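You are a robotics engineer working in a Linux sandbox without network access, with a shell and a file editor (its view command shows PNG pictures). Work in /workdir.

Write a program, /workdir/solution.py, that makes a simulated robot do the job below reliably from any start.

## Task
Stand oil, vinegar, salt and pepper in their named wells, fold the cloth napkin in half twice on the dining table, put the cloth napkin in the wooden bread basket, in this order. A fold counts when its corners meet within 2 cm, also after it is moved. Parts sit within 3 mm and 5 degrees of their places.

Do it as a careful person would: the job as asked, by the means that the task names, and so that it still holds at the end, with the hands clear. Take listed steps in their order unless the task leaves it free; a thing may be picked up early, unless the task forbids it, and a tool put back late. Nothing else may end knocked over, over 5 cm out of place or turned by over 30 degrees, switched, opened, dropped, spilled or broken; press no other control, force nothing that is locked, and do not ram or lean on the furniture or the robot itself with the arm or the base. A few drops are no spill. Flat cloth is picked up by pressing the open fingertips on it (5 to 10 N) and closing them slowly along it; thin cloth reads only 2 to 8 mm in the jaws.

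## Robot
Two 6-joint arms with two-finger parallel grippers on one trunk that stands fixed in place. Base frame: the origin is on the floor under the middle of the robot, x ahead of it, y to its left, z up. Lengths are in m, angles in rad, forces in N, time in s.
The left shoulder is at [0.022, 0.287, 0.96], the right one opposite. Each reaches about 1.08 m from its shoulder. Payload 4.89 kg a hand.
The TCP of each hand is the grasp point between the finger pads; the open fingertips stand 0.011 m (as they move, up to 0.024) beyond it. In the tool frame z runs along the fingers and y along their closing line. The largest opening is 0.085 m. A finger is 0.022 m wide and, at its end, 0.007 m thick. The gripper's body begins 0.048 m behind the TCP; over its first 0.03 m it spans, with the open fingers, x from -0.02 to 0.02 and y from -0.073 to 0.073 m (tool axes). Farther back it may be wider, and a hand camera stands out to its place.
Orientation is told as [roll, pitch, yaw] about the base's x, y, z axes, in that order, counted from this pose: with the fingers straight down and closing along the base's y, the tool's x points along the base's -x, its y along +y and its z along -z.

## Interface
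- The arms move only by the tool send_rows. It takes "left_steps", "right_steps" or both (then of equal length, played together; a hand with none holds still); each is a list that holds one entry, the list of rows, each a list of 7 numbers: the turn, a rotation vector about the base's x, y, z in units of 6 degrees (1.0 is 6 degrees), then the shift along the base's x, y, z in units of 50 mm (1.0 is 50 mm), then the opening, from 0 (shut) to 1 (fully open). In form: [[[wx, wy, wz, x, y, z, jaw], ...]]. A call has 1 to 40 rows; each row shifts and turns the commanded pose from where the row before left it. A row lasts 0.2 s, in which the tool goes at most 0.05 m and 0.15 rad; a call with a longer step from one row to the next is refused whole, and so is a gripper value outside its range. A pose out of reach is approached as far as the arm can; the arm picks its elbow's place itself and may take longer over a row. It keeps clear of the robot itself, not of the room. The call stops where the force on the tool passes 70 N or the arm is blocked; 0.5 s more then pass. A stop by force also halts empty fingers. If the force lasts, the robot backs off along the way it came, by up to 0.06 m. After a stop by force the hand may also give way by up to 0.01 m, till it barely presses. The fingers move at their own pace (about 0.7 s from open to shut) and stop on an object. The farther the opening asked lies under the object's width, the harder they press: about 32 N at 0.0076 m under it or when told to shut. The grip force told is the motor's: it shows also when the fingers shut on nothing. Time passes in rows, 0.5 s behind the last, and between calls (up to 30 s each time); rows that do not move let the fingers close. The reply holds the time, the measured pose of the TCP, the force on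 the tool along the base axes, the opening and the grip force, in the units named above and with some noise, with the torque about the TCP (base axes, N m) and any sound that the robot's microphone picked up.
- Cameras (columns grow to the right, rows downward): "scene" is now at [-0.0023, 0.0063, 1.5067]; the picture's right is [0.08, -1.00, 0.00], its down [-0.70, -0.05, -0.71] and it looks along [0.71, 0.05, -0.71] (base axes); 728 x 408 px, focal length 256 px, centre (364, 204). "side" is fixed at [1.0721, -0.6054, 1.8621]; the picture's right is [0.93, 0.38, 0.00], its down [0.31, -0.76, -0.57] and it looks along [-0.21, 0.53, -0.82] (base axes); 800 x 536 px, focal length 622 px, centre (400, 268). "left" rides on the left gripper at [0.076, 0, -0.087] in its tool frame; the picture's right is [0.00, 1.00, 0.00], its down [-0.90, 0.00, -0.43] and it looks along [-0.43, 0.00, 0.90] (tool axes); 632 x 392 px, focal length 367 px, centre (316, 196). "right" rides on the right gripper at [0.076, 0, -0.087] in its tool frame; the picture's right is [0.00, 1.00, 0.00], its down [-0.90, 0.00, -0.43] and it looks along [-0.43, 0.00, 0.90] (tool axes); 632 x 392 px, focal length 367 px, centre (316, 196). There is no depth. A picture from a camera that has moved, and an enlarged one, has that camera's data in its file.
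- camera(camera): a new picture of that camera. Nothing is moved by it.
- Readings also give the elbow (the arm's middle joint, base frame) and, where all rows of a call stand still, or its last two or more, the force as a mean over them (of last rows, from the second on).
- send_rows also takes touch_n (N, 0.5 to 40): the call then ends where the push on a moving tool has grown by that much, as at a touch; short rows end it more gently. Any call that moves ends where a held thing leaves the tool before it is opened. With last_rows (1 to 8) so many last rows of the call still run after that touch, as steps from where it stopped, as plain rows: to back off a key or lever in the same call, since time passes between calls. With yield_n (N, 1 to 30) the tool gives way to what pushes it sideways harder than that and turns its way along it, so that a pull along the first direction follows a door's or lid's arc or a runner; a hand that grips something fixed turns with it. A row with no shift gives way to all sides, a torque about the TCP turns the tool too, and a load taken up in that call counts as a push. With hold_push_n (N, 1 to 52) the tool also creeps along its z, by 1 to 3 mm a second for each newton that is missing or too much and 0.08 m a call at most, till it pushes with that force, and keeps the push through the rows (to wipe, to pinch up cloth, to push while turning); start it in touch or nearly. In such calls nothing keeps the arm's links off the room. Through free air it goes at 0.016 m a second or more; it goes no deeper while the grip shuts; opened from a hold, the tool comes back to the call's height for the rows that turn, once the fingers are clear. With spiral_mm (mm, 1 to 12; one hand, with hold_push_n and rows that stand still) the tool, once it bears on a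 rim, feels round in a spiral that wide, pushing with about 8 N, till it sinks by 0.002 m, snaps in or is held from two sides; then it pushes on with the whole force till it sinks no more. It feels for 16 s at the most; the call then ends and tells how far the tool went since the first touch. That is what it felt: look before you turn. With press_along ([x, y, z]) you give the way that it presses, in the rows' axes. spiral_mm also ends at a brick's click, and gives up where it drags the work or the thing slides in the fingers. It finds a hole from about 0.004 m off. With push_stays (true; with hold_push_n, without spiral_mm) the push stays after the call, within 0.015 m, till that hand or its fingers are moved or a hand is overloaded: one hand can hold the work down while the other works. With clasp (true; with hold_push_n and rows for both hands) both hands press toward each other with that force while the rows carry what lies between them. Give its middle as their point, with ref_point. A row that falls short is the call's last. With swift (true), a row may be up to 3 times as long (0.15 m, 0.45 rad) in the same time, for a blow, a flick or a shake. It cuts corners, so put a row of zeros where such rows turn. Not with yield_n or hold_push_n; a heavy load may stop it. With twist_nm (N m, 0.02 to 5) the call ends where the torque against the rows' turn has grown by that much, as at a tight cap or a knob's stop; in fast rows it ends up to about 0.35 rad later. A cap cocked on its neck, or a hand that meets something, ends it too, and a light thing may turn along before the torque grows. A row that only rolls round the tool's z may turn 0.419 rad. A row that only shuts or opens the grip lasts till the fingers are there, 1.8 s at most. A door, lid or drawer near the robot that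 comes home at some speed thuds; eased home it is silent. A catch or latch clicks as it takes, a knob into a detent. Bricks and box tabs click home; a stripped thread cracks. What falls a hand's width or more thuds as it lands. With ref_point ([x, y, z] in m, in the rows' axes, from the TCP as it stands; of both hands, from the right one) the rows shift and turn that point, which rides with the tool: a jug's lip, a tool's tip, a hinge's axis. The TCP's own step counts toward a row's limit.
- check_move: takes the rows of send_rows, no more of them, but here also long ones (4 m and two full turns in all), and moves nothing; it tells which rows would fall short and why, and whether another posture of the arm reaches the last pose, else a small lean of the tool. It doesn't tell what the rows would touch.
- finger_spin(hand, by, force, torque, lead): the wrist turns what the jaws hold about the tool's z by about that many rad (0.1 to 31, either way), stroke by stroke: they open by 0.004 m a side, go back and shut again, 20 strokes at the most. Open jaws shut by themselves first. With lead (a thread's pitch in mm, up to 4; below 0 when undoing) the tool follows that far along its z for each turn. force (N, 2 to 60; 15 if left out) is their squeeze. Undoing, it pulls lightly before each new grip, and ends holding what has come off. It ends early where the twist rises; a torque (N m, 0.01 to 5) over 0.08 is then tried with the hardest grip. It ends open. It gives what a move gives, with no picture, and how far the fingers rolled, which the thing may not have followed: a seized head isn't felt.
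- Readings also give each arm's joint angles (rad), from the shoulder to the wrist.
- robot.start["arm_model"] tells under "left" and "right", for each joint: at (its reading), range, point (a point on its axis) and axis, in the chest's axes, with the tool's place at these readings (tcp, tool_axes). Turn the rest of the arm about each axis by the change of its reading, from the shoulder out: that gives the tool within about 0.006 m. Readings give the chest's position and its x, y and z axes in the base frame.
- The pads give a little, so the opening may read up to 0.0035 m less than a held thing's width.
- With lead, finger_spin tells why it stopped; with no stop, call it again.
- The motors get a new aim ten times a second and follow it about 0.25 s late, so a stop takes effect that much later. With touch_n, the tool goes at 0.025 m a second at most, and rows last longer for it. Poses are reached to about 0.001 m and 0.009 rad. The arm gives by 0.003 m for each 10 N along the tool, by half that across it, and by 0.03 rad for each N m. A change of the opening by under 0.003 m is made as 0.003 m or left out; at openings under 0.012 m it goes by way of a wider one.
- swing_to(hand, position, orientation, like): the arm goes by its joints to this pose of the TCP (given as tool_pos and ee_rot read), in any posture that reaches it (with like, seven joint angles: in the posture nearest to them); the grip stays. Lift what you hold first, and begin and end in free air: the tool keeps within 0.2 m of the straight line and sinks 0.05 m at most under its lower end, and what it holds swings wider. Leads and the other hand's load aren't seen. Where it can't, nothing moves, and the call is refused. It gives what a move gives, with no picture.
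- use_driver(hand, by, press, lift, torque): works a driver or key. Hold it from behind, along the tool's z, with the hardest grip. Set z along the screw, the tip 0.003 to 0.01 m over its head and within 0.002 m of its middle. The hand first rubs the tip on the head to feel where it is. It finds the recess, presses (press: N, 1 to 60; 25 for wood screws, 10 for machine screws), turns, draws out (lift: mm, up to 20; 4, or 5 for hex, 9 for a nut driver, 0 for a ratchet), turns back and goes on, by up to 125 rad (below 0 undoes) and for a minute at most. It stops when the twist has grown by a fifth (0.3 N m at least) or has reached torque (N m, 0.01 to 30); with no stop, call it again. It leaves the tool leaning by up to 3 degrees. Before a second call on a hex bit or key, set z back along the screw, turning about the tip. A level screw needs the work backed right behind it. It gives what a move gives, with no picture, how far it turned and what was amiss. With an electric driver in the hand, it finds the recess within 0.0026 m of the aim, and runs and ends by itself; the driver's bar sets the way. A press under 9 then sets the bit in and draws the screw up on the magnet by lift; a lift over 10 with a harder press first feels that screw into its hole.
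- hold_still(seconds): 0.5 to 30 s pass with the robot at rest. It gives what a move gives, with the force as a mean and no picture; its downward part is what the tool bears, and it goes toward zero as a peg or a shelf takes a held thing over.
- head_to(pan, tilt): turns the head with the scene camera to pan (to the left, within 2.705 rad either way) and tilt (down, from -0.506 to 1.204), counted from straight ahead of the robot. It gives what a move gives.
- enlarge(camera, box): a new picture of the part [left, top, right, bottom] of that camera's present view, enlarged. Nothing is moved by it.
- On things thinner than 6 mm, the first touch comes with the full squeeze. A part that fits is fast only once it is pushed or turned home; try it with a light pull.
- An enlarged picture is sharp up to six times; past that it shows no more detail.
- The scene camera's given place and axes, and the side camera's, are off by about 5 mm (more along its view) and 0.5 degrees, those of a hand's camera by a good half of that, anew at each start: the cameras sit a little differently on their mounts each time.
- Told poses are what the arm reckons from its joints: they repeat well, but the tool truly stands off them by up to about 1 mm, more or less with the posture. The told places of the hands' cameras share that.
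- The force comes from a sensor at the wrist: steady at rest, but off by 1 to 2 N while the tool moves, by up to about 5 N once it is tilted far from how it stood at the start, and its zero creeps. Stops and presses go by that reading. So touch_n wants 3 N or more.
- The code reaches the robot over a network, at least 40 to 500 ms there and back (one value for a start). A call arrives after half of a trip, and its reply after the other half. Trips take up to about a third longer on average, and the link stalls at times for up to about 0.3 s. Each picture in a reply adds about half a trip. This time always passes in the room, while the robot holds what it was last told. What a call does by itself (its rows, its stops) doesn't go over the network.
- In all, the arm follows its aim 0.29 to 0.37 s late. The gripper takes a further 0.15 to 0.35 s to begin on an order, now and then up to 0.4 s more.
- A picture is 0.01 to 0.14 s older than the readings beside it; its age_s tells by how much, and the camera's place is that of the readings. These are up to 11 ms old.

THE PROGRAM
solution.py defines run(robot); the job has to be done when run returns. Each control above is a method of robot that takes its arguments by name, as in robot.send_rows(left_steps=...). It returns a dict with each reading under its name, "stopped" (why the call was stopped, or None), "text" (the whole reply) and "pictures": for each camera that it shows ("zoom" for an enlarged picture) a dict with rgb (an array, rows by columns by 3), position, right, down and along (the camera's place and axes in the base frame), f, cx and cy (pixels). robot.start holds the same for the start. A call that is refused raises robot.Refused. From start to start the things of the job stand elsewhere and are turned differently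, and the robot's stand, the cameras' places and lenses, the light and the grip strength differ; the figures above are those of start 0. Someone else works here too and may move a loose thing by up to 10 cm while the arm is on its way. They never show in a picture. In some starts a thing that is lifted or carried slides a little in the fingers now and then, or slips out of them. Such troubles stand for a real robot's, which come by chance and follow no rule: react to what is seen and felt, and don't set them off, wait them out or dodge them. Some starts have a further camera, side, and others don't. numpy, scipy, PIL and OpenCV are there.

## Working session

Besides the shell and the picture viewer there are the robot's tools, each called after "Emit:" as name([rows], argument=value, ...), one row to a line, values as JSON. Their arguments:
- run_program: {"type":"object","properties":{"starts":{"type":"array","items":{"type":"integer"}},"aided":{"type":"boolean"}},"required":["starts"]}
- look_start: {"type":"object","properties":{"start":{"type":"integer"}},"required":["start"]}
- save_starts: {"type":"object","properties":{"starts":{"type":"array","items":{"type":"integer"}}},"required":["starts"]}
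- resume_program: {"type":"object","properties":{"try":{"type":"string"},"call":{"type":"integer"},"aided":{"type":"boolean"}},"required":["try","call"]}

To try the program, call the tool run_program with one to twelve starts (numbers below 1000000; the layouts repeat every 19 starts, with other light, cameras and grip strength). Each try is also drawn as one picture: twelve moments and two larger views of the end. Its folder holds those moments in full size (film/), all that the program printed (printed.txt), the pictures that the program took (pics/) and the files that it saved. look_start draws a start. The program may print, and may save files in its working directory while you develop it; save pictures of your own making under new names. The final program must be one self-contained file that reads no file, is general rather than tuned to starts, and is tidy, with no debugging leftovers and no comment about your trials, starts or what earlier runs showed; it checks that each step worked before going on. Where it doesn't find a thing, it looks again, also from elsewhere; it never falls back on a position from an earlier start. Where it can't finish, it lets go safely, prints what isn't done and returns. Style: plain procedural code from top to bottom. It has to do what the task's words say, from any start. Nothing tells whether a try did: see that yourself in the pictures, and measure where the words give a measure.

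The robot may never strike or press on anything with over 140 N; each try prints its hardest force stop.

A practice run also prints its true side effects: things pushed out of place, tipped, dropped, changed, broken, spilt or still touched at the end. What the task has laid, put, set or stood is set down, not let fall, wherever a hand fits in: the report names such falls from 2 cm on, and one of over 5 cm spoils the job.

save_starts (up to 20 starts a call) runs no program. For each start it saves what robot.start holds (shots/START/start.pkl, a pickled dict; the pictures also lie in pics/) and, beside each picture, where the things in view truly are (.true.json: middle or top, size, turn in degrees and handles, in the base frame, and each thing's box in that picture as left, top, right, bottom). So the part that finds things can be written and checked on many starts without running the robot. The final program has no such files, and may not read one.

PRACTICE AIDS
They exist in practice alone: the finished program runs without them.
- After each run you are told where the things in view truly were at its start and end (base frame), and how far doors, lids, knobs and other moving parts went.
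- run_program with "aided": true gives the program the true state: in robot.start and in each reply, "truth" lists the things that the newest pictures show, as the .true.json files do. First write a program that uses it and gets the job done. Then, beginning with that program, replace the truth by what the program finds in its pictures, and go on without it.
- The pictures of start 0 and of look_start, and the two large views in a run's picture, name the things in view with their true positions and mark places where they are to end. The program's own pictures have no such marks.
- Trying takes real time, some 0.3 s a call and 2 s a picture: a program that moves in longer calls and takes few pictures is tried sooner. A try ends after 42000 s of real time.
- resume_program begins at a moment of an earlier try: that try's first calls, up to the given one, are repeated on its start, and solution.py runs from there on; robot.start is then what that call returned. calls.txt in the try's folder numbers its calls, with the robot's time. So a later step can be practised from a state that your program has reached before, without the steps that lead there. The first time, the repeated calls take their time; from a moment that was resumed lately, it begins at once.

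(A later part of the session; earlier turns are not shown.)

View /workdir/my/a.png

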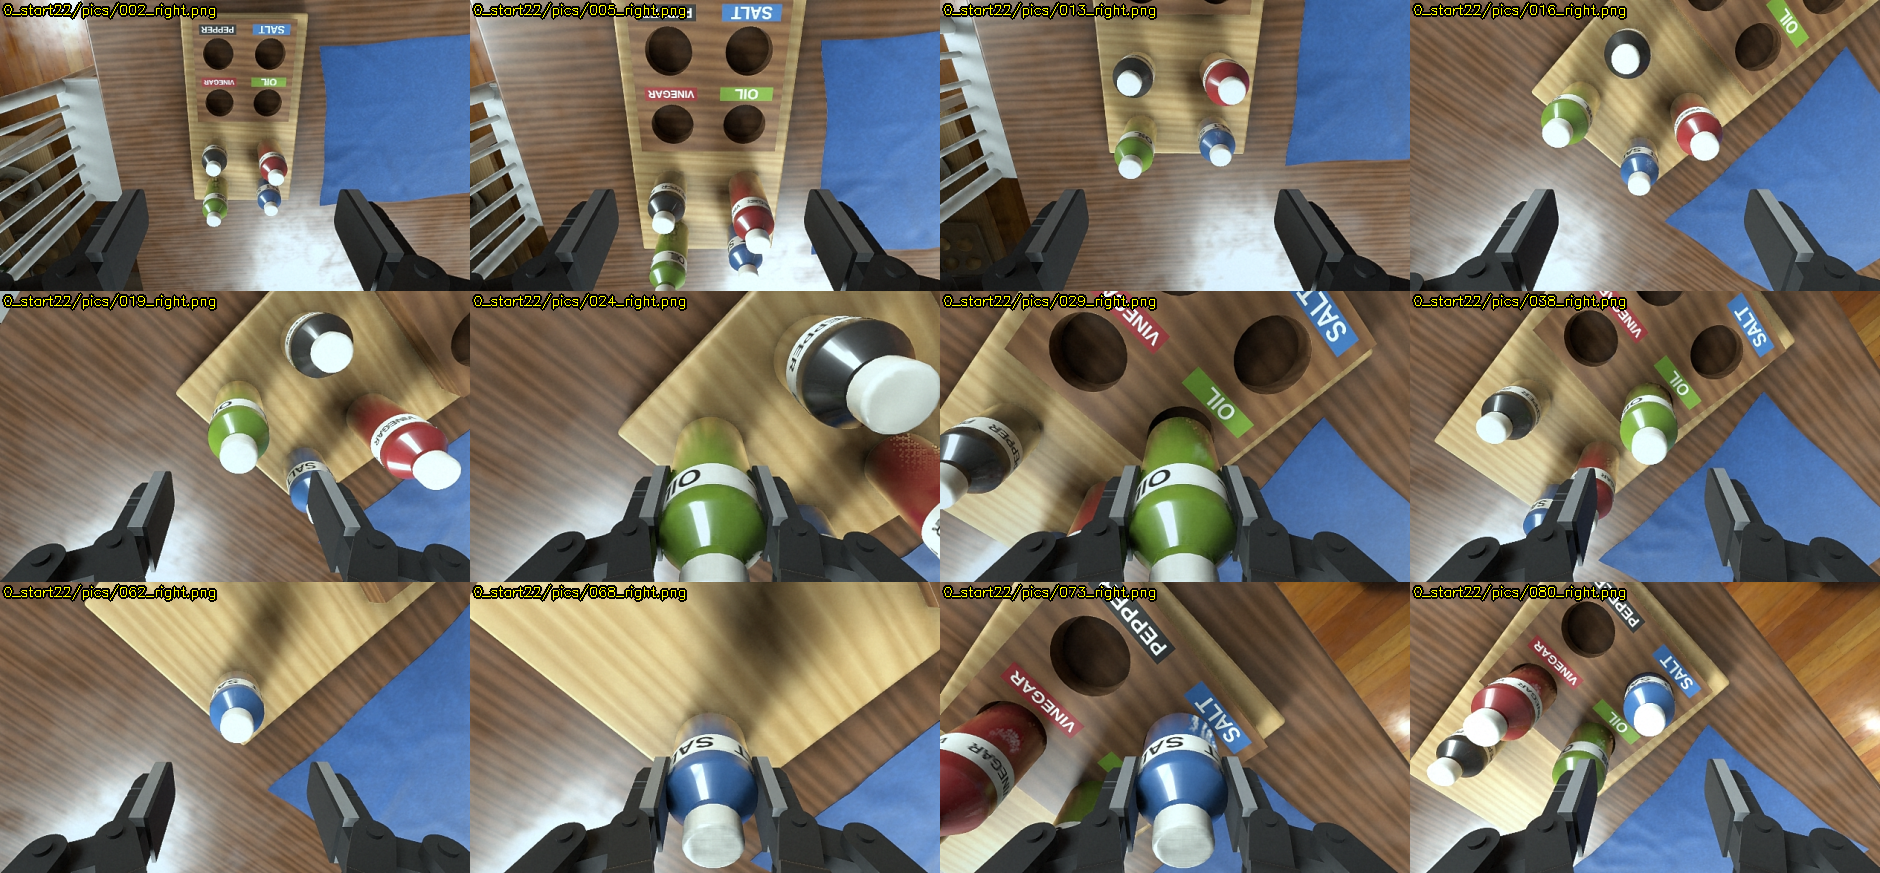

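```bash
cd /workdir && ls && cat dev.py && cat solution.py && cat ld.py
```

```text
__pycache__
an.py
dev.py
ld.py
mont.py
my
pics
res.sh
runs
shots
show.sh
solution.py
start0
import numpy as np, cv2, time, pickle
from scipy.spatial.transform import Rotation as Rot, Slerp
np.set_printoptions(precision=4,suppress=True,linewidth=200)
S={}
def init(robot):
    S['robot']=robot; S['r']=robot.start; S['n']=0
    if 'left_tool_pos' not in robot.start: S['r']=robot.hold_still(seconds=0.5)
    S['jaw']={h:(lambda w,f: 0.0 if f>5 else min(1,w/0.085))(S['r'][h+'_grip_width'],S['r'][h+'_grasp_force']) for h in('left','right')}
def pos(h): return np.array(S['r'][h+'_tool_pos'])
def rot(h): return Rot.from_euler('xyz',S['r'][h+'_ee_rot'])
def ori(yaw=0,pitch=0,roll=0): return Rot.from_euler('z',yaw)*Rot.from_euler('y',pitch)*Rot.from_euler('x',roll)
def axis(R): return R.apply([0,0,-1.0])
def play(tr,**kw):
    """tr: hand -> list of (p,R,jaw); long legs are cut"""
    rows={h:[] for h in tr}; last={h:(pos(h),rot(h)) for h in tr}
    for i in range(len(next(iter(tr.values())))):
        leg={h:(np.array(tr[h][i][0])-last[h][0],(tr[h][i][1]*last[h][1].inv()).as_rotvec()) for h in tr}
        n=max(max(int(np.linalg.norm(d)/0.045),int(np.linalg.norm(w)/0.14))+1 for d,w in leg.values())
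        for h,(d,w) in leg.items():
            rows[h]+=[[float(v) for v in list(w/n/np.radians(6))+list(d/n/0.05)+[tr[h][i][2]]]]*n
            last[h]=(np.array(tr[h][i][0]),tr[h][i][1]); S['jaw'][h]=tr[h][i][2]
    for i in range(0,len(rows[h]),40):
        S['r']=S['robot'].send_rows(**{h+'_steps':[rows[h][i:i+40]] for h in rows},**kw)
        if S['r']['stopped']: print('  stopped:',S['r']['stopped']); break
    if not kw:
        for h in tr:
            e=np.linalg.norm(pos(h)-last[h][0])
            if e>0.006: print('  stopped SHORT',h,last[h][0],pos(h))
    return S['r']
def go(step=0.04,turn=0.12,**kw):
    tg={h:kw.pop(h) for h in('left','right') if h in kw}
    n=1
    for h,(p,R,j) in tg.items():
        n=max(n,int(np.linalg.norm(np.array(p)-pos(h))/step)+1,int((R*rot(h).inv()).magnitude()/turn)+1)
    tr={}
    for h,(p,R,j) in tg.items():
        j=S['jaw'][h] if j is None else j
        w=(R*rot(h).inv()).as_rotvec()
        tr[h]=[(pos(h)+(np.array(p)-pos(h))*k/n,Rot.from_rotvec(w*k/n)*rot(h),j) for k in range(1,n+1)]
    return play(tr,**kw)
def jaws(hs,j,n=1,**kw):
    return play({h:[(pos(h),rot(h),S['jaw'][h]+(j-S['jaw'][h])*k/n) for k in range(1,n+1)] for h in hs},**kw)
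def cam(c): 
    r=S['robot'].camera(camera=c); S['truth']=r.get('truth'); return r['pictures'][c]
def proj(pic,P):
    d=np.array(P)-pic['position']; z=d@pic['along']
    return np.stack([pic['cx']+pic['f']*(d@pic['right'])/z,pic['cy']+pic['f']*(d@pic['down'])/z],-1)
def zoom(c,P,half):
    pic=S['robot'].start['pictures'][c] if c in S['robot'].start.get('pictures',{}) else S.setdefault('pic'+c,None) or cam(c)
    S['pic'+c]=pic
    u,v=proj(pic,P); s=half*pic['f']/((np.array(P)-pic['position'])@pic['along'])
    H,W=pic['rgb'].shape[:2]
    r=S['robot'].enlarge(camera=c,box=[int(max(0,u-s*1.5)),int(max(0,v-s)),int(min(W,u+s*1.5)),int(min(H,v+s))]); S['truth']=r.get('truth')
    return r['pictures']['zoom']
def thing(n,key='centre'):
    t=S.get('truth') or S['robot'].start['truth']
    t=t['things'] if isinstance(t,dict) else t
    for o in t:
        if o['name']==n and key in o: return o
def corners(): return np.array(thing('cloth napkin')['own_corners'])
def rep(tag):
    o=thing('cloth napkin')
    print(tag,'t',S['r']['t'],*[f"{h[0]} {pos(h)} w{S['r'][h+'_grip_width']} g{S['r'][h+'_grasp_force']} F{S['r'][h+'_force']}" for h in('left','right')])
    if o: print('     ',o['own_corners'],'top',o.get('top_z'),'open',o.get('lies_open'),{k:v for k,v in o.items() if k not in('name','centre','corners','own_corners','top_z','lies_open','box')})
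def tipoff(w): return 0.011+0.013*np.sqrt(max(0,1-(w/0.085)**2.5))
def pinch(h,xy,R,w=0.03,push=7,n=8,z=0.75):
    a=axis(R); tip=np.array([xy[0],xy[1],z])
    go(**{h:(tip-a*0.024+[0,0,0.04],R,w/0.085)})
    go(**{h:(tip-a*0.024+[0,0,0.012],R,w/0.085)})
    go(step=0.003,touch_n=3,**{h:(tip-a*0.024+[0,0,-0.012],R,None)})
    print('  touch',h,pos(h),S['r'][h+'_force'])
    j=w/0.085
    play({h:[(pos(h),rot(h),j)]*3+[(pos(h),rot(h),j*(1-k/n)) for k in range(1,n+1)]+[(pos(h),rot(h),0)]*2},hold_push_n=push)
    print('  shut',h,pos(h),S['r'][h+'_force'],S['r'][h+'_grip_width'],S['r'][h+'_grasp_force'])
def unit(v): return np.array(v)/np.linalg.norm(v)
import os,re
def startno(): return int(re.search(r'start(\d+)',os.getcwd()).group(1))
T0=time.time()
def wall(): return round(time.time()-T0)
def pinch2(tg,w=0.03,push=7,n=4,z=0.75,pre=True):
    """tg: hand -> (xy,R)"""
    tp={h:np.array([xy[0],xy[1],z])-axis(R)*0.024 for h,(xy,R) in tg.items()}
    j=w/0.085
    if pre: go(**{h:(tp[h]+[0,0,0.05],tg[h][1],j) for h in tg})
    go(step=0.02,**{h:(tp[h]+[0,0,0.004+0.011*abs(tg[h][1].apply([1,0,0])[2])],tg[h][1],j) for h in tg})
    play({h:[(pos(h),rot(h),j)]*5+[(pos(h),rot(h),j*(1-k/n)) for k in range(1,n+1)] for h in tg},hold_push_n=push)
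    for h in tg: print('  shut',h,S['r']['t'],wall(),pos(h),S['r'][h+'_force'],S['r'][h+'_grip_width'],S['r'][h+'_grasp_force'])
import builtins
def print(*a):
    with open('log.txt','a') as f: builtins.print(*a,file=f)
UP=np.array([0,0,1.0])
def ortho(pic,z,c,half,res=0.001):
    g=np.arange(-half,half,res); X,Y=np.meshgrid(c[0]-g,c[1]-g,indexing='ij')
    P=np.stack([X,Y,np.full_like(X,z)],-1); uv=(proj(pic,P)-0.5).astype('f4')
    return cv2.remap(np.ascontiguousarray(pic['rgb']),uv[...,0],uv[...,1],cv2.INTER_LINEAR),P
def outline(pic,c,z=0.752,half=0.3):
    im,P=ortho(pic,z,c,half); f=cv2.GaussianBlur(im.astype('f4'),(0,0),1)
    m=((f[...,2]-f[...,0])/(f[...,2]+f[...,0]+20)>0.16).astype('u1')
    m=cv2.morphologyEx(m,cv2.MORPH_OPEN,np.ones((3,3)))
    k=max(cv2.findContours(m,cv2.RETR_EXTERNAL,cv2.CHAIN_APPROX_NONE)[0],key=cv2.contourArea)[:,0]
    return P[k[:,1],k[:,0]]
def gaps(tag):
    c=corners()[:,:2]; d=lambda i,j: np.round((c[i]-c[j])*1000).astype(int)
    print('GAP',tag,'NR-FR',d(0,1),'NL-FL',d(3,2),'FL-FR',d(2,1),'NL-NR',d(3,0),'top',thing('cloth napkin')['top_z'],'max',round(1000*max(np.linalg.norm(a-b) for a in c for b in c)))
def top(tag,c,h='left'):
    go(**{h:((c[0]-0.06,c[1],1.0),ori(),1)})
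    pic=cam(h); gaps(tag)
    im,P=ortho(pic,0.753,c,0.19)
    for k,q in enumerate(corners()):
        cv2.circle(im,(int((c[1]+0.19-q[1])*1000),int((c[0]+0.19-q[0])*1000)),2,[(255,0,0),(0,255,0),(255,255,0),(255,0,255)][k],-1)
    cv2.imwrite(f'top_{tag}.png',im[...,::-1]); return pic

def guard(f):
    def run(robot):
        try: f(robot)
        except Exception as e:
            import traceback; print('  stopped EXC',traceback.format_exc())
    return run
def lay(R,d,end,prof,z=0.75):
    """prof: (back, height, tilt)"""
    ax=np.cross(UP,d); prof=np.array(prof)
    def at(h,b,hh,t):
        Q=Rot.from_rotvec(ax*t)*R[h]
        return (np.array([*end[h][:2],z])-d*b+UP*hh-axis(Q)*0.0245,Q,0)
    go(step=0.02,turn=0.08,**{h:at(h,*prof[0]) for h in R})
    bs=np.arange(0,prof[0,0],0.012)[::-1]
    play({h:[at(h,*prof[0])]+[at(h,b,np.interp(b,prof[::-1,0],prof[::-1,1]),np.interp(b,prof[::-1,0],prof[::-1,2])) for b in bs] for h in R})
def release(hs,d,sweep):
    s=abs(axis(rot(hs[0]))@d)
    play({h:[(pos(h)+d*0.003*k+UP*0.004*k*s,rot(h),0.1*k) for k in range(1,4)]+[(pos(h)+d*(0.009+sweep*k/3)+UP*(0.012*s+0.002*k),rot(h),0.3) for k in range(1,4)] for h in hs})
    go(step=0.03,**{h:(pos(h)+UP*0.09,rot(h),None) for h in hs})
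def pinch3(tg,w,mode,push=7,z=0.75):
    tp={h:np.array([xy[0],xy[1],z])-axis(R)*0.024 for h,(xy,R) in tg.items()}
    j=w/0.085; je=0.013/0.085 if mode=='A' else 0
    go(**{h:(tp[h]+[0,0,0.05],tg[h][1],j) for h in tg})
    go(step=0.02,**{h:(tp[h]+[0,0,0.004],tg[h][1],j) for h in tg})
    play({h:[(pos(h),rot(h),j)]*5+[(pos(h),rot(h),j+(je-j)*k/4) for k in range(1,5)] for h in tg},hold_push_n=push)
    a={h:(S['r'][h+'_grip_width'],S['r'][h+'_grasp_force'],pos(h)[2]) for h in tg}
    if mode=='A':
        play({h:[(pos(h)+UP*0.003,rot(h),je)]*2+[(pos(h)+UP*0.003,rot(h),0)]*2 for h in tg})
    elif mode=='B':
        play({h:[(pos(h)+UP*0.003,rot(h),0)]*2+[(pos(h)+UP*0.003,rot(h),0.013/0.085)]*2+[(pos(h)+UP*0.003,rot(h),0)]*2 for h in tg})
    for h in tg: print('  shut',h,S['r']['t'],wall(),a[h],pos(h),S['r'][h+'_force'],S['r'][h+'_grip_width'],S['r'][h+'_grasp_force'])
def pinch4(tg,w,up,push=7,z=0.75,re=0.014):
    tp={h:np.array([xy[0],xy[1],z])-axis(R)*0.024 for h,(xy,R) in tg.items()}
    j=w/0.085
    go(**{h:(tp[h]+[0,0,0.05],tg[h][1],j) for h in tg})
    go(step=0.02,**{h:(tp[h]+[0,0,0.004],tg[h][1],j) for h in tg})
    play({h:[(pos(h),rot(h),j)]*5+[(pos(h),rot(h),j*(1-k/4)) for k in range(1,5)] for h in tg},hold_push_n=push)
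    a={h:[(S['r'][h+'_grip_width'],S['r'][h+'_grasp_force'])] for h in tg}
    if up:
        je=re/0.085
        play({h:[(pos(h),rot(h),je)]+[(pos(h)+UP*up,rot(h),je)]*3+[(pos(h)+UP*up,rot(h),0)]*2 for h in tg})
    for h in tg: print('  shut',h,S['r']['t'],wall(),pos(h),S['r'][h+'_force'],'first',a[h][0][0],a[h][0][1],S['r'][h+'_grip_width'],S['r'][h+'_grasp_force'])
import sys; sys.path.insert(0,'/workdir')
from dev import *
# basket mode, w2, up2, w3, up3
PAR={6:('v',65,8,45,0),25:('diag',65,8,45,0),44:('lift',65,8,45,0),
     0:('-',60,8,45,0),1:('-',60,12,45,6),2:('-',60,8,45,6),3:('-',65,12,45,0),4:('-',65,8,40,0),5:('-',70,12,40,6),7:('-',70,8,45,0),8:('-',75,12,45,6),9:('-',75,15,50,6)}
def st(tag,h='right'):
    r=S['r']; print(' ',tag,r['t'],pos(h),r[h+'_force'],r[h+'_grip_width'],r['stopped'])
@guard
def run(robot):
    init(robot); V=startno(); print(PAR[V]); bm,w2,up2,w3,up3=[x/1000 if type(x)==int else x for x in PAR[V]]
    w1=0.038; ins=0.03; tilt=0.5; tilt3=0.25
    c=corners(); bk=thing('wooden bread basket','yaw'); NR,FR,FL,NL=c
    u=unit(FR+FL-NR-NL); v=np.array([-u[1],u[0],0]); yaw=np.arctan2(u[1],u[0])
    Z=lambda: zoom('side' if 'side' in robot.start['pictures'] else 'scene',(0.78,0.12,0.79),0.22)
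    def bask(bk):
        Bc=np.array(bk.get('centre',bk.get('top'))); Bc[2]=0.754; by=(np.radians(bk['yaw'])+np.pi/4)%(np.pi/2)-np.pi/4
        return Bc,np.array([-np.sin(by),np.cos(by),0]),ori(by)
    Bc,d,Rb=bask(bk)
    if bm!='-':
        e=np.array([d[1],-d[0],0]); hook=Bc+0.105*(e-d); hook[2]=0.75; P=hook-v*0.26
        if bm=='v': F=Bc+0.088*e*0.6+d*0.085; dr=unit((F-hook)*[1,1,0])
        if bm=='diag': F=Bc-0.02*e+d*0.085; dr=unit((F-hook)*[1,1,0])
        if bm=='lift': F=Bc+0.05*e+d*0.111; dr=unit((F-hook)*[1,1,0])
        jl=0.4 if bm=='lift' else 0
        go(right=(P+UP*0.15,ori(yaw-np.pi/2),0.3),left=(F+UP*0.15,Rb,jl))
        go(right=(P+UP*0.03,ori(yaw-np.pi/2),0.3),left=(F+UP*0.034,Rb,jl))
        if bm=='lift': jaws(['left'],0); st('rim','left')
        play({'right':[(pos('right'),rot('right'),0.3)]*6},hold_push_n=25,push_stays=True); st('hold')
        if bm=='lift': go(step=0.004,left=(pos('left')+UP*0.008,Rb,None))
        for k in range(6):
            go(step=0.004,left=(pos('left')+dr*0.008,Rb,None)); st('push','left'); print('     R',S['r']['right_force'])
            if np.linalg.norm(S['r']['left_force'])>30: break
        Z(); rep('pushed0')
        if bm=='lift': go(step=0.004,left=(pos('left')-UP*0.008,Rb,None)); jaws(['left'],0.4)
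        go(left=(pos('left')-dr*0.005+UP*0.1,Rb,None),right=(pos('right')+UP*0.15,rot('right'),None))
        go(left=((0.8,0.25,1.05),ori(),1),right=((0.7,-0.2,1.05),rot('right'),None)); cam('left'); bk=thing('wooden bread basket','yaw'); print(bk); Bc,d,Rb=bask(bk)
        NR,FR,FL,NL=corners(); rep('pushed'); u=unit(FR+FL-NR-NL); v=np.array([-u[1],u[0],0]); yaw=np.arctan2(u[1],u[0])
    R={'right':ori(yaw-np.pi/2),'left':ori(yaw+np.pi/2)}; H=list(R)
    g={'right':(NR+FR)/2+v*ins,'left':(NL+FL)/2-v*ins}
    go(**{h:([g[h][0]-0.03,g[h][1],0.97],R[h],w1/0.085) for h in g})
    pinch4({h:(g[h],R[h]) for h in g},w1,0)
    l=0.15-w1/2
    go(step=0.02,**{h:(pos(h)+UP*(l+0.02),R[h],0) for h in H})
    lay(R,-u,{h:g[h]-u*0.12 for h in H},[(0.18,l+0.022,0.3),(0.0,0.01,0.55)])
    release(H,-u,0.025)
    go(right=((0.6,-0.35,1.05),ori(),1),left=((0.7,0.05,1.0),ori(),1))
    mid=np.array([0.77,0.045,0.75]); pic=top('1',mid); rep('fold1')
    if bm!='-': return
    def box(pic):
        P=outline(pic,mid); s=P@u; t=P@v
        sm=(s.max()+s.min())/2; tm=(t.max()+t.min())/2
        a=abs(s-sm)<0.04; b=abs(t-tm)<0.04
        return np.median(s[b&(s<sm)]),np.median(s[b&(s>sm)]),np.median(t[a&(t<tm)]),np.median(t[a&(t>tm)])
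    c=corners(); v=unit((c[2]+c[3]-c[0]-c[1])*[1,1,0]); u=np.array([v[1],-v[0],0]); yaw=np.arctan2(u[1],u[0])
    s0,s1,t0,t1=box(pic); print('box',s0,s1,t0,t1)
    tm=c.mean(0)@v; print('tm',tm,(t0+t1)/2)
    G=u*(s0+s1)/2+v*tm; Rl=ori(yaw)
    pinch4({'left':(G,Rl)},w2,up2); l=0.155-w2/2+up2
    go(step=0.02,left=((*pos('left')[:2],0.775+l+0.035),Rl,0)); Z(); rep('hang2')
    lay({'left':Rl},v,{'left':G+v*0.04},[(0.18,l+0.03,0.15),(0.125,l-0.015,0.25),(0,0.008+0.008*np.sin(tilt),tilt)]); rep('end2')
    release(['left'],v,0.035)
    pic=top('2',mid); rep('fold2')
    s0,s1,t0,t1=box(pic); print('box',s0,s1,t0,t1)
    pinch4({'left':(u*(s0+s1)/2+v*(t1-w3/2+0.004),Rl)},w3,up3)
    go(step=0.025,left=(pos('left')+UP*0.175,Rl,0)); Z(); rep('lifted')
    lay({'left':Rb},d,{'left':Bc+d*0.04},[(0.205,0.17,0),(0.195,0.13,0),(0.07,0.058,0),(0.035,0.03,tilt3/2),(0,0.012,tilt3)],z=0.754)
    release(['left'],d,0.012)
    top('3',Bc); rep('final'); print('wall',wall())
import json,cv2,numpy as np
def load(f):
    j=json.load(open(f[:-4]+'.json')); p={k:(np.array(v) if isinstance(v,list) else v) for k,v in j.items()}
    p['rgb']=cv2.imread(f)[...,::-1].copy(); return p
```

```bash
cd /workdir && ls runs | tail -40 && ls runs/010_start22 runs/010_start22/pics && cat runs/010_start22/log.txt | head -120; nproc; free -g
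```

```text
008_start0
008_start10
008_start11
008_start13
008_start14
008_start17
008_start7
008_start8
009_start0
009_start1
009_start2
009_start3
009_start4
009_start5
009_start6
009_start7
009_start8
009_start9
010_start16
010_start20
010_start21
010_start22
010_start23
010_start24
010_start25
010_start26
010_start44
010_start6
011_start0
011_start1
011_start2
011_start25
011_start3
011_start4
011_start44
011_start5
011_start6
011_start7
011_start8
011_start9
runs/010_start22:
calls.txt
film
film.png
log.txt
pics
printed.txt
solution.py
top_1.png
top_2.png
top_3.png

runs/010_start22/pics:
000_left.json
000_left.png
000_right.json
000_right.png
000_scene.json
000_scene.png
000_side.json
000_side.png
002_right.json
002_right.png
003_left.json
003_left.png
005_right.json
005_right.png
008_right.json
008_right.png
011_right.json
011_right.png
013_right.json
013_right.png
016_right.json
016_right.png
017_right.json
017_right.png
019_right.json
019_right.png
024_right.json
024_right.png
029_right.json
029_right.png
038_right.json
038_right.png
039_right.json
039_right.png
041_right.json
041_right.png
046_right.json
046_right.png
051_right.json
051_right.png
059_right.json
059_right.png
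060_right.json
060_right.png
062_right.json
062_right.png
068_right.json
068_right.png
073_right.json
073_right.png
080_right.json
080_right.png
081_right.json
081_right.png
084_right.json
084_right.png
089_right.json
089_right.png
093_right.json
093_right.png
101_right.json
101_right.png
103_right.json
103_right.png
106_left.json
106_left.png
108_left.json
108_left.png
124_left.json
124_left.png
132_zoom.json
132_zoom.png
135_zoom.json
135_zoom.png
140_left.json
140_left.png
147_zoom.json
147_zoom.png
150_zoom.json
150_zoom.png
155_left.json
155_left.png
(0, '-', 'A', 65, 45)
  view 4.8 [ 0.7395 -0.2407  0.9603] [0.0, 0.002, -0.002] [-0.5, 0.1, 1.3] 0.0853 0.2 None 
  view 8.5 [ 0.73   -0.2394  0.9296] [0.005, -0.005, 1.302] [-0.4, 0.2, 0.3] 0.0853 0.1 None 
  view 14.5 [ 0.7299 -0.2394  0.9294] [-0.002, 0.003, -1.304] [-0.1, 0.1, 0.4] 0.0853 0.0 None 
  view 18.3 [ 0.8697 -0.2407  1.0001] [0.0, -0.002, 0.007] [-0.8, -0.1, 0.7] 0.0853 0.1 None 
  view 21.2 [ 0.8696 -0.2404  0.9697] [0.002, 0.0, 0.796] [0.0, 0.2, 0.5] 0.0853 0.1 None 
oil cruet [ 0.925 -0.285  0.816] [0.925, -0.285, 0.816] 0
  grip 30.2 [ 0.9249 -0.2853  0.826 ] [0.0, -0.004, 0.785] [-0.1, -0.1, 0.3] 0.0393 37.2 None 
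  up 32.6 [ 0.9252 -0.2852  0.9362] [0.003, 0.002, 0.785] [-0.3, 0.4, -1.8] 0.0393 37.3 None 
  over 36.5 [ 0.7645 -0.2033  0.8572] [0.002, 0.0, 0.785] [0.0, 0.4, -1.1] 0.0393 37.2 None 
   {'name': 'oil cruet', 'centre': [0.764, -0.203, 0.847], 'size': [0.04, 0.04, 0.1], 'yaw': 0.0, 'tilt': 0, 'foot_top_z': [0.797, 0.897]}
  stopped: stopped in row 4 (right hand): the force on the tool changed by as much as was asked; the commanded pose now lies on the row's line, as far along as the tool got
  down 38.6 [ 0.7645 -0.2037  0.8503] [0.002, 0.0, 0.785] [-0.2, 0.0, -1.5] 0.0393 37.1 stopped in row 4 (right hand): the force on the tool changed by as much as was asked; the commanded pose now lies on the row's line, as far along as the tool got 
  spiral 57.2 [ 0.7695 -0.2062  0.8339] [0.004, -0.007, 0.787] [0.9, 6.8, 5.7] 0.0393 37.3 None 
ight_mean force: [-0.77, 0.1, 6.23]
right_moment: [0.02, -0.03, 0.02]
right_grip_width: 0.0393
right_grasp_force: 37.3
right_joint angles: [0.108, 0.747, 0.0, 1.349, 2.1, 1.564, -0.679]
right_elbow: [0.346, -0.382, 1.2719]
right joints allow a turn about the tool's z of: [3.665, -2.269]
the right tool went since the first touch: [0.0054, -0.0024, 0.0]
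chest position: [0.0, 0.0002, 0.9599]
chest axes: [[1.0, 0.0, 0.0001], [0.0, 1.0, -0.0001], [-0.0001, 0.0001, 1.0]]
head pan, tilt: [0.058, 0.761]
  stopped: stopped in row 2 (right hand): the force on the tool changed by as much as was asked; the commanded pose now lies on the row's line, as far along as the tool got
  down 58.6 [ 0.7695 -0.2064  0.8339] [0.004, -0.009, 0.785] [-0.5, 3.6, 0.9] 0.0393 37.8 stopped in row 2 (right hand): the force on the tool changed by as much as was asked; the commanded pose now lies on the row's line, as far along as the tool got 
   {'name': 'oil cruet', 'centre': [0.769, -0.207, 0.824], 'size': [0.04, 0.04, 0.1], 'yaw': 0.0, 'tilt': 0, 'foot_top_z': [0.774, 0.874]} {'name': 'cruet stand', 'centre': [0.724, -0.238, 0.779], 'size': [0.14, 0.144, 0.026], 'yaw': -95.0, 'tilt': 0, 'foot_top_z': [0.766, 0.792]}
vinegar cruet [ 0.85  -0.195  0.816] [0.85, -0.195, 0.816] 0
  grip 70.9 [ 0.85   -0.1951  0.827 ] [0.0, 0.003, 0.785] [-0.7, -1.8, 3.2] 0.0393 38.0 None 
  up 73.3 [ 0.8497 -0.1944  0.9349] [0.0, 0.002, 0.793] [-0.4, -0.1, -1.8] 0.0393 37.5 None 
  over 76.7 [ 0.7649 -0.2761  0.8566] [-0.002, -0.004, 0.787] [-0.2, 0.0, -1.3] 0.0393 37.4 None 
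   {'name': 'vinegar cruet', 'centre': [0.765, -0.275, 0.846], 'size': [0.04, 0.04, 0.1], 'yaw': 0.0, 'tilt': 0, 'foot_top_z': [0.796, 0.896]}
  stopped: stopped in row 3 (right hand): the force on the tool changed by as much as was asked; the commanded pose now lies on the row's line, as far along as the tool got
  down 78.8 [ 0.7643 -0.2761  0.8506] [0.0, -0.002, 0.787] [-0.7, -0.5, -1.3] 0.0393 37.8 stopped in row 3 (right hand): the force on the tool changed by as much as was asked; the commanded pose now lies on the row's line, as far along as the tool got 
  stopped: stopped in row 5 (right hand): it sank and bears again, or is held from two sides; the commanded pose is now the measured one
  spiral 82.2 [ 0.7637 -0.2767  0.8347] [0.002, -0.004, 0.786] [-0.6, 0.0, 0.7] 0.0393 38.0 stopped in row 5 (right hand): it sank and bears again, or is held from two sides; the commanded pose is now the measured one 
ght_joint angles: [0.012, 0.698, 0.0, 1.433, 2.133, 1.567, -0.775]
right_elbow: [0.333, -0.4098, 1.285]
right joints allow a turn about the tool's z of: [3.84, -2.269]
the right tool went since the first touch: [-0.0004, -0.0003, -0.0156]
chest position: [0.0001, 0.0001, 0.9599]
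chest axes: [[1.0, 0.0, 0.0], [0.0, 1.0, 0.0], [0.0, 0.0, 1.0]]
head pan, tilt: [0.058, 0.761]
stopped in row 5 (right hand): it sank and bears again, or is held from two sides; the commanded pose is now the measured one
  stopped: stopped in row 2 (right hand): the force on the tool changed by as much as was asked; the commanded pose now lies on the row's line, as far along as the tool got
  down 83.5 [ 0.7637 -0.2767  0.8347] [0.002, -0.004, 0.786] [-0.1, 0.2, 0.6] 0.0393 37.9 stopped in row 2 (right hand): the force on the tool changed by as much as was asked; the commanded pose now lies on the row's line, as far along as the tool got 
   {'name': 'vinegar cruet', 'centre': [0.764, -0.276, 0.824], 'size': [0.04, 0.04, 0.1], 'yaw': 0.0, 'tilt': 0, 'foot_top_z': [0.774, 0.874]} {'name': 'cruet stand', 'centre': [0.724, -0.238, 0.779], 'size': [0.14, 0.144, 0.026], 'yaw': -95.0, 'tilt': 0, 'foot_top_z': [0.766, 0.792]}
salt cellar [ 0.925 -0.195  0.803] [0.925, -0.195, 0.803] 0
  grip 96.5 [ 0.925  -0.1957  0.8184] [0.002, -0.004, 0.785] [-0.3, 0.5, 0.4] 0.0393 38.0 None 
  up 98.7 [ 0.9247 -0.195   0.9277] [-0.002, 0.007, 0.786] [-0.1, 0.6, -0.8] 0.0393 37.8 None 
  over 103.0 [ 0.6926 -0.2037  0.8499] [-0.003, 0.003, 0.787] [-0.7, 0.5, -0.2] 0.0393 37.7 None 
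   {'name': 'salt cellar', 'centre': [0.693, -0.203, 0.834], 'size': [0.04, 0.04, 0.075], 'yaw': 0.0, 'tilt': 0, 'foot_top_z': [0.797, 0.872]}
  stopped: stopped in row 3 (right hand): the force on the tool changed by as much as was asked; the commanded pose now lies on the row's line, as far along as the tool got
  down 105.1 [ 0.6929 -0.2038  0.8445] [-0.002, 0.004, 0.785] [-0.2, 0.1, 0.8] 0.0393 38.4 stopped in row 3 (right hand): the force on the tool changed by as much as was asked; the commanded pose now lies on the row's line, as far along as the tool got 
  stopped: stopped in row 5 (right hand): it sank and bears again, or is held from two sides; the commanded pose is now the measured one
  spiral 114.1 [ 0.6983 -0.2036  0.8265] [0.0, -0.005, 0.789] [-0.8, 0.3, 1.1] 0.0393 38.1 stopped in row 5 (right hand): it sank and bears again, or is held from two sides; the commanded pose is now the measured one 
t_joint angles: [0.126, 0.621, 0.0, 1.599, 2.227, 1.567, -0.663]
right_elbow: [0.305, -0.382, 1.3051]
right joints allow a turn about the tool's z of: [3.665, -2.269]
the right tool went since the first touch: [0.0055, 0.0002, -0.018]
chest position: [0.0, 0.0001, 0.9599]
chest axes: [[1.0, 0.0, 0.0001], [0.0, 1.0, 0.0], [-0.0001, 0.0, 1.0]]
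head pan, tilt: [0.058, 0.761]
stopped in row 5 (right hand): it sank and bears again, or is held from two sides; the commanded pose is now the measured one
  stopped: stopped in row 2 (right hand): the force on the tool changed by as much as was asked; the commanded pose now lies on the row's line, as far along as the tool got
  down 115.5 [ 0.6983 -0.2036  0.8265] [0.0, -0.005, 0.789] [-0.7, 0.9, 0.8] 0.0393 38.6 stopped in row 2 (right hand): the force on the tool changed by as much as was asked; the commanded pose now lies on the row's line, as far along as the tool got 
   {'name': 'salt cellar', 'centre': [0.698, -0.203, 0.811], 'size': [0.04, 0.04, 0.075], 'yaw': 0.0, 'tilt': 0, 'foot_top_z': [0.774, 0.849]} {'name': 'cruet stand', 'centre': [0.724, -0.241, 0.779], 'size': [0.14, 0.144, 0.026], 'yaw': -94.0, 'tilt': 0, 'foot_top_z': [0.766, 0.792]}
pepper pot [ 0.85  -0.285  0.803] [0.85, -0.285, 0.803] 0
  grip 128.4 [ 0.8501 -0.2851  0.8182] [0.005, -0.003, 0.78] [-0.5, 0.3, 3.2] 0.0393 37.3 None 
  up 130.7 [ 0.8503 -0.2849  0.9274] [0.0, 0.003, 0.789] [-0.4, 0.1, -1.0] 0.0393 37.4 None 
  over 134.6 [ 0.6921 -0.2763  0.8494] [-0.002, 0.003, 0.787] [-0.3, 0.4, -0.4] 0.0393 37.8 None 
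   {'name': 'pepper pot', 'centre': [0.692, -0.276, 0.835], 'size': [0.04, 0.04, 0.075], 'yaw': 0.0, 'tilt': 1, 'foot_top_z': [0.797, 0.872]}
  stopped: stopped in row 7 (right hand): the force on the tool changed by as much as was asked; the commanded pose now lies on the row's line, as far along as the tool got
  down 137.4 [ 0.6927 -0.2765  0.8263] [0.0, -0.009, 0.778] [0.0, 0.3, 0.6] 0.0393 37.3 stopped in row 7 (right hand): the force on the tool changed by as much as was asked; the commanded pose now lies on the row's line, as far along as the tool got 
  spiral 154.9 [ 0.6854 -0.2733  0.8263] [0.004, -0.009, 0.834] [0.5, 3.7, 6.8] 0.0393 37.3 None 
an force: [0.35, 0.11, 7.22]
right_moment: [0.03, 0.08, -0.05]
right_grip_width: 0.0393
right_grasp_force: 37.3
right_joint angles: [0.016, 0.562, 0.0, 1.707, 2.274, 1.562, -0.819]
right_elbow: [0.2859, -0.4089, 1.3201]
right joints allow a turn about the tool's z of: [3.84, -2.094]
the right tool went since the first touch: [-0.0073, 0.0027, -0.0001]
chest position: [0.0, 0.0002, 0.9599]
chest axes: [[1.0, 0.0, 0.0001], [0.0, 1.0, -0.0001], [-0.0001, 0.0001, 1.0]]
head pan, tilt: [0.058, 0.761]
  stopped: stopped in row 2 (right hand): the force on the tool changed by as much as was asked; the commanded pose now lies on the row's line, as far along as the tool got
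  down 156.3 [ 0.6852 -0.2737  0.8263] [0.002, -0.007, 0.822] [0.0, 0.8, 1.4] 0.0393 37.8 stopped in row 2 (right hand): the force on the tool changed by as much as was asked; the commanded pose now lies on the row's line, as far along as the tool got 
   {'name': 'pepper pot', 'centre': [0.685, -0.274, 0.811], 'size': [0.04, 0.04, 0.075], 'yaw': 1.0, 'tilt': 0, 'foot_top_z': [0.774, 0.849]} {'name': 'cruet stand', 'centre': [0.719, -0.242, 0.779], 'size': [0.14, 0.144, 0.026], 'yaw': -97.0, 'tilt': 0, 'foot_top_z': [0.766, 0.792]}
  shut right 194.4 1046 (0.0021, 10.1, np.float64(0.7745)) [ 0.8322 -0.0748  0.7745] [-0.9, -0.1, 7.1] 0.0021 10.1
  shut left 194.4 1046 (0.0021, 8.4, np.float64(0.7748)) [0.8063 0.1669 0.7748] [2.0, 1.2, 6.6] 0.0021 8.4
GAP 1 NR-FR [ 2 -4] NL-FL [ 0 -5] FL-FR [-32 303] NL-NR [-34 302] top 0.763 max 309
fold1 t 213.9 l [0.7102 0.0451 0.9997] w0.0848 g0.0 F[0.3, 0.8, -0.3] r [ 0.5998 -0.3492  1.0497] w0.0853 g0.1 F[-0.4, 0.8, 0.2]
      [[0.846, -0.109, 0.751], [0.844, -0.105, 0.753], [0.812, 0.198, 0.752], [0.812, 0.193, 0.751]] top 0.763 open 0.52 {}
box 0.6830385682548381 0.8328136170996046 -0.18727981278043176 0.10570921054348836
tm -0.045859740865429495 -0.0407853011184717
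  shut left 226.5 1478 (0.012, 0.5, np.float64(0.7753)) [0.7585 0.037  0.7755] [0.7, 0.5, 2.6] 0.0023 38.0
hang2 t 229.4 l [0.7583 0.0368 0.9375] w0.0023 g38.1 F[1.0, 0.2, -1.0] r [ 0.6    -0.3492  1.0496] w0.0853 g0.0 F[-0.5, 0.6, 0.1]
      [[0.831, 0.041, 0.787], [0.818, 0.029, 0.79], [0.823, 0.047, 0.788], [0.821, 0.046, 0.79]] top 0.941 open 0.07 {}
end2 t 236.5 l [0.7528 0.0888 0.7843] w0.0023 g37.9 F[-0.1, 0.9, 1.3] r [ 0.5999 -0.3492  1.0497] w0.0853 g0.0 F[-0.7, 0.0, 0.1]
      [[0.839, -0.039, 0.751], [0.835, -0.034, 0.755], [0.831, -0.035, 0.751], [0.829, -0.034, 0.751]] top 0.789 open 0.23 {}
GAP 2 NR-FR [ 4 -5] NL-FL [-3  1] FL-FR [-4 -1] NL-NR [-11   5] top 0.772 max 12
fold2 t 242.7 l [0.7094 0.0445 0.9999] w0.0853 g0.1 F[0.1, 1.1, -1.2] r [ 0.5999 -0.3493  1.0496] w0.0853 g0.1 F[-0.9, -0.4, 0.1]
      [[0.838, -0.033, 0.751], [0.834, -0.028, 0.755], [0.83, -0.029, 0.751], [0.827, -0.028, 0.751]] top 0.772 open 0.26 {}
box 0.6798845531672364 0.8268941905025297 -0.11490013703085505 0.031368442318239556
  shut left 257.3 2065 (0.0117, 2.1, np.float64(0.776)) [0.748  0.0951 0.776 ] [1.0, 1.2, 4.5] 0.0036 11.6
lifted t 259.9 l [0.7478 0.0954 0.9503] w0.0036 g11.3 F[0.9, 0.3, -1.2] r [ 0.5999 -0.3492  1.0496] w0.0853 g0.2 F[-1.1, -0.1, 0.2]
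      [[0.814, 0.104, 0.804], [0.81, 0.082, 0.812], [0.804, 0.112, 0.802], [0.807, 0.104, 0.808]] top 0.948 open 0.08 {}
laid t 267.9 l [0.7944 0.4331 0.7897] w0.0036 g11.0 F[0.5, 0.1, -0.1] r [ 0.6    -0.3492  1.0497] w0.0853 g0.0 F[-0.3, -0.1, 0.4]
      [[0.898, 0.334, 0.756], [0.893, 0.34, 0.76], [0.892, 0.333, 0.755], [0.891, 0.337, 0.756]] top 0.788 open 0.23 {}
GAP 3 NR-FR [ 5 -5] NL-FL [-1  4] FL-FR [-1 -6] NL-NR [-7  3] top 0.78 max 8
final t 274.7 l [0.7481 0.3886 1.0005] w0.0848 g0.0 F[0.8, 0.7, -0.7] r [ 0.5998 -0.3493  1.0497] w0.0853 g0.1 F[-0.7, -0.3, 0.1]
      [[0.898, 0.334, 0.756], [0.893, 0.339, 0.76], [0.892, 0.333, 0.755], [0.891, 0.337, 0.756]] top 0.78 open 0.25 {}
wall 2358
2
               total        used        free      shared  buff/cache   available
Mem:               3           0           3           0           0           3
Swap:              0           0           0
```

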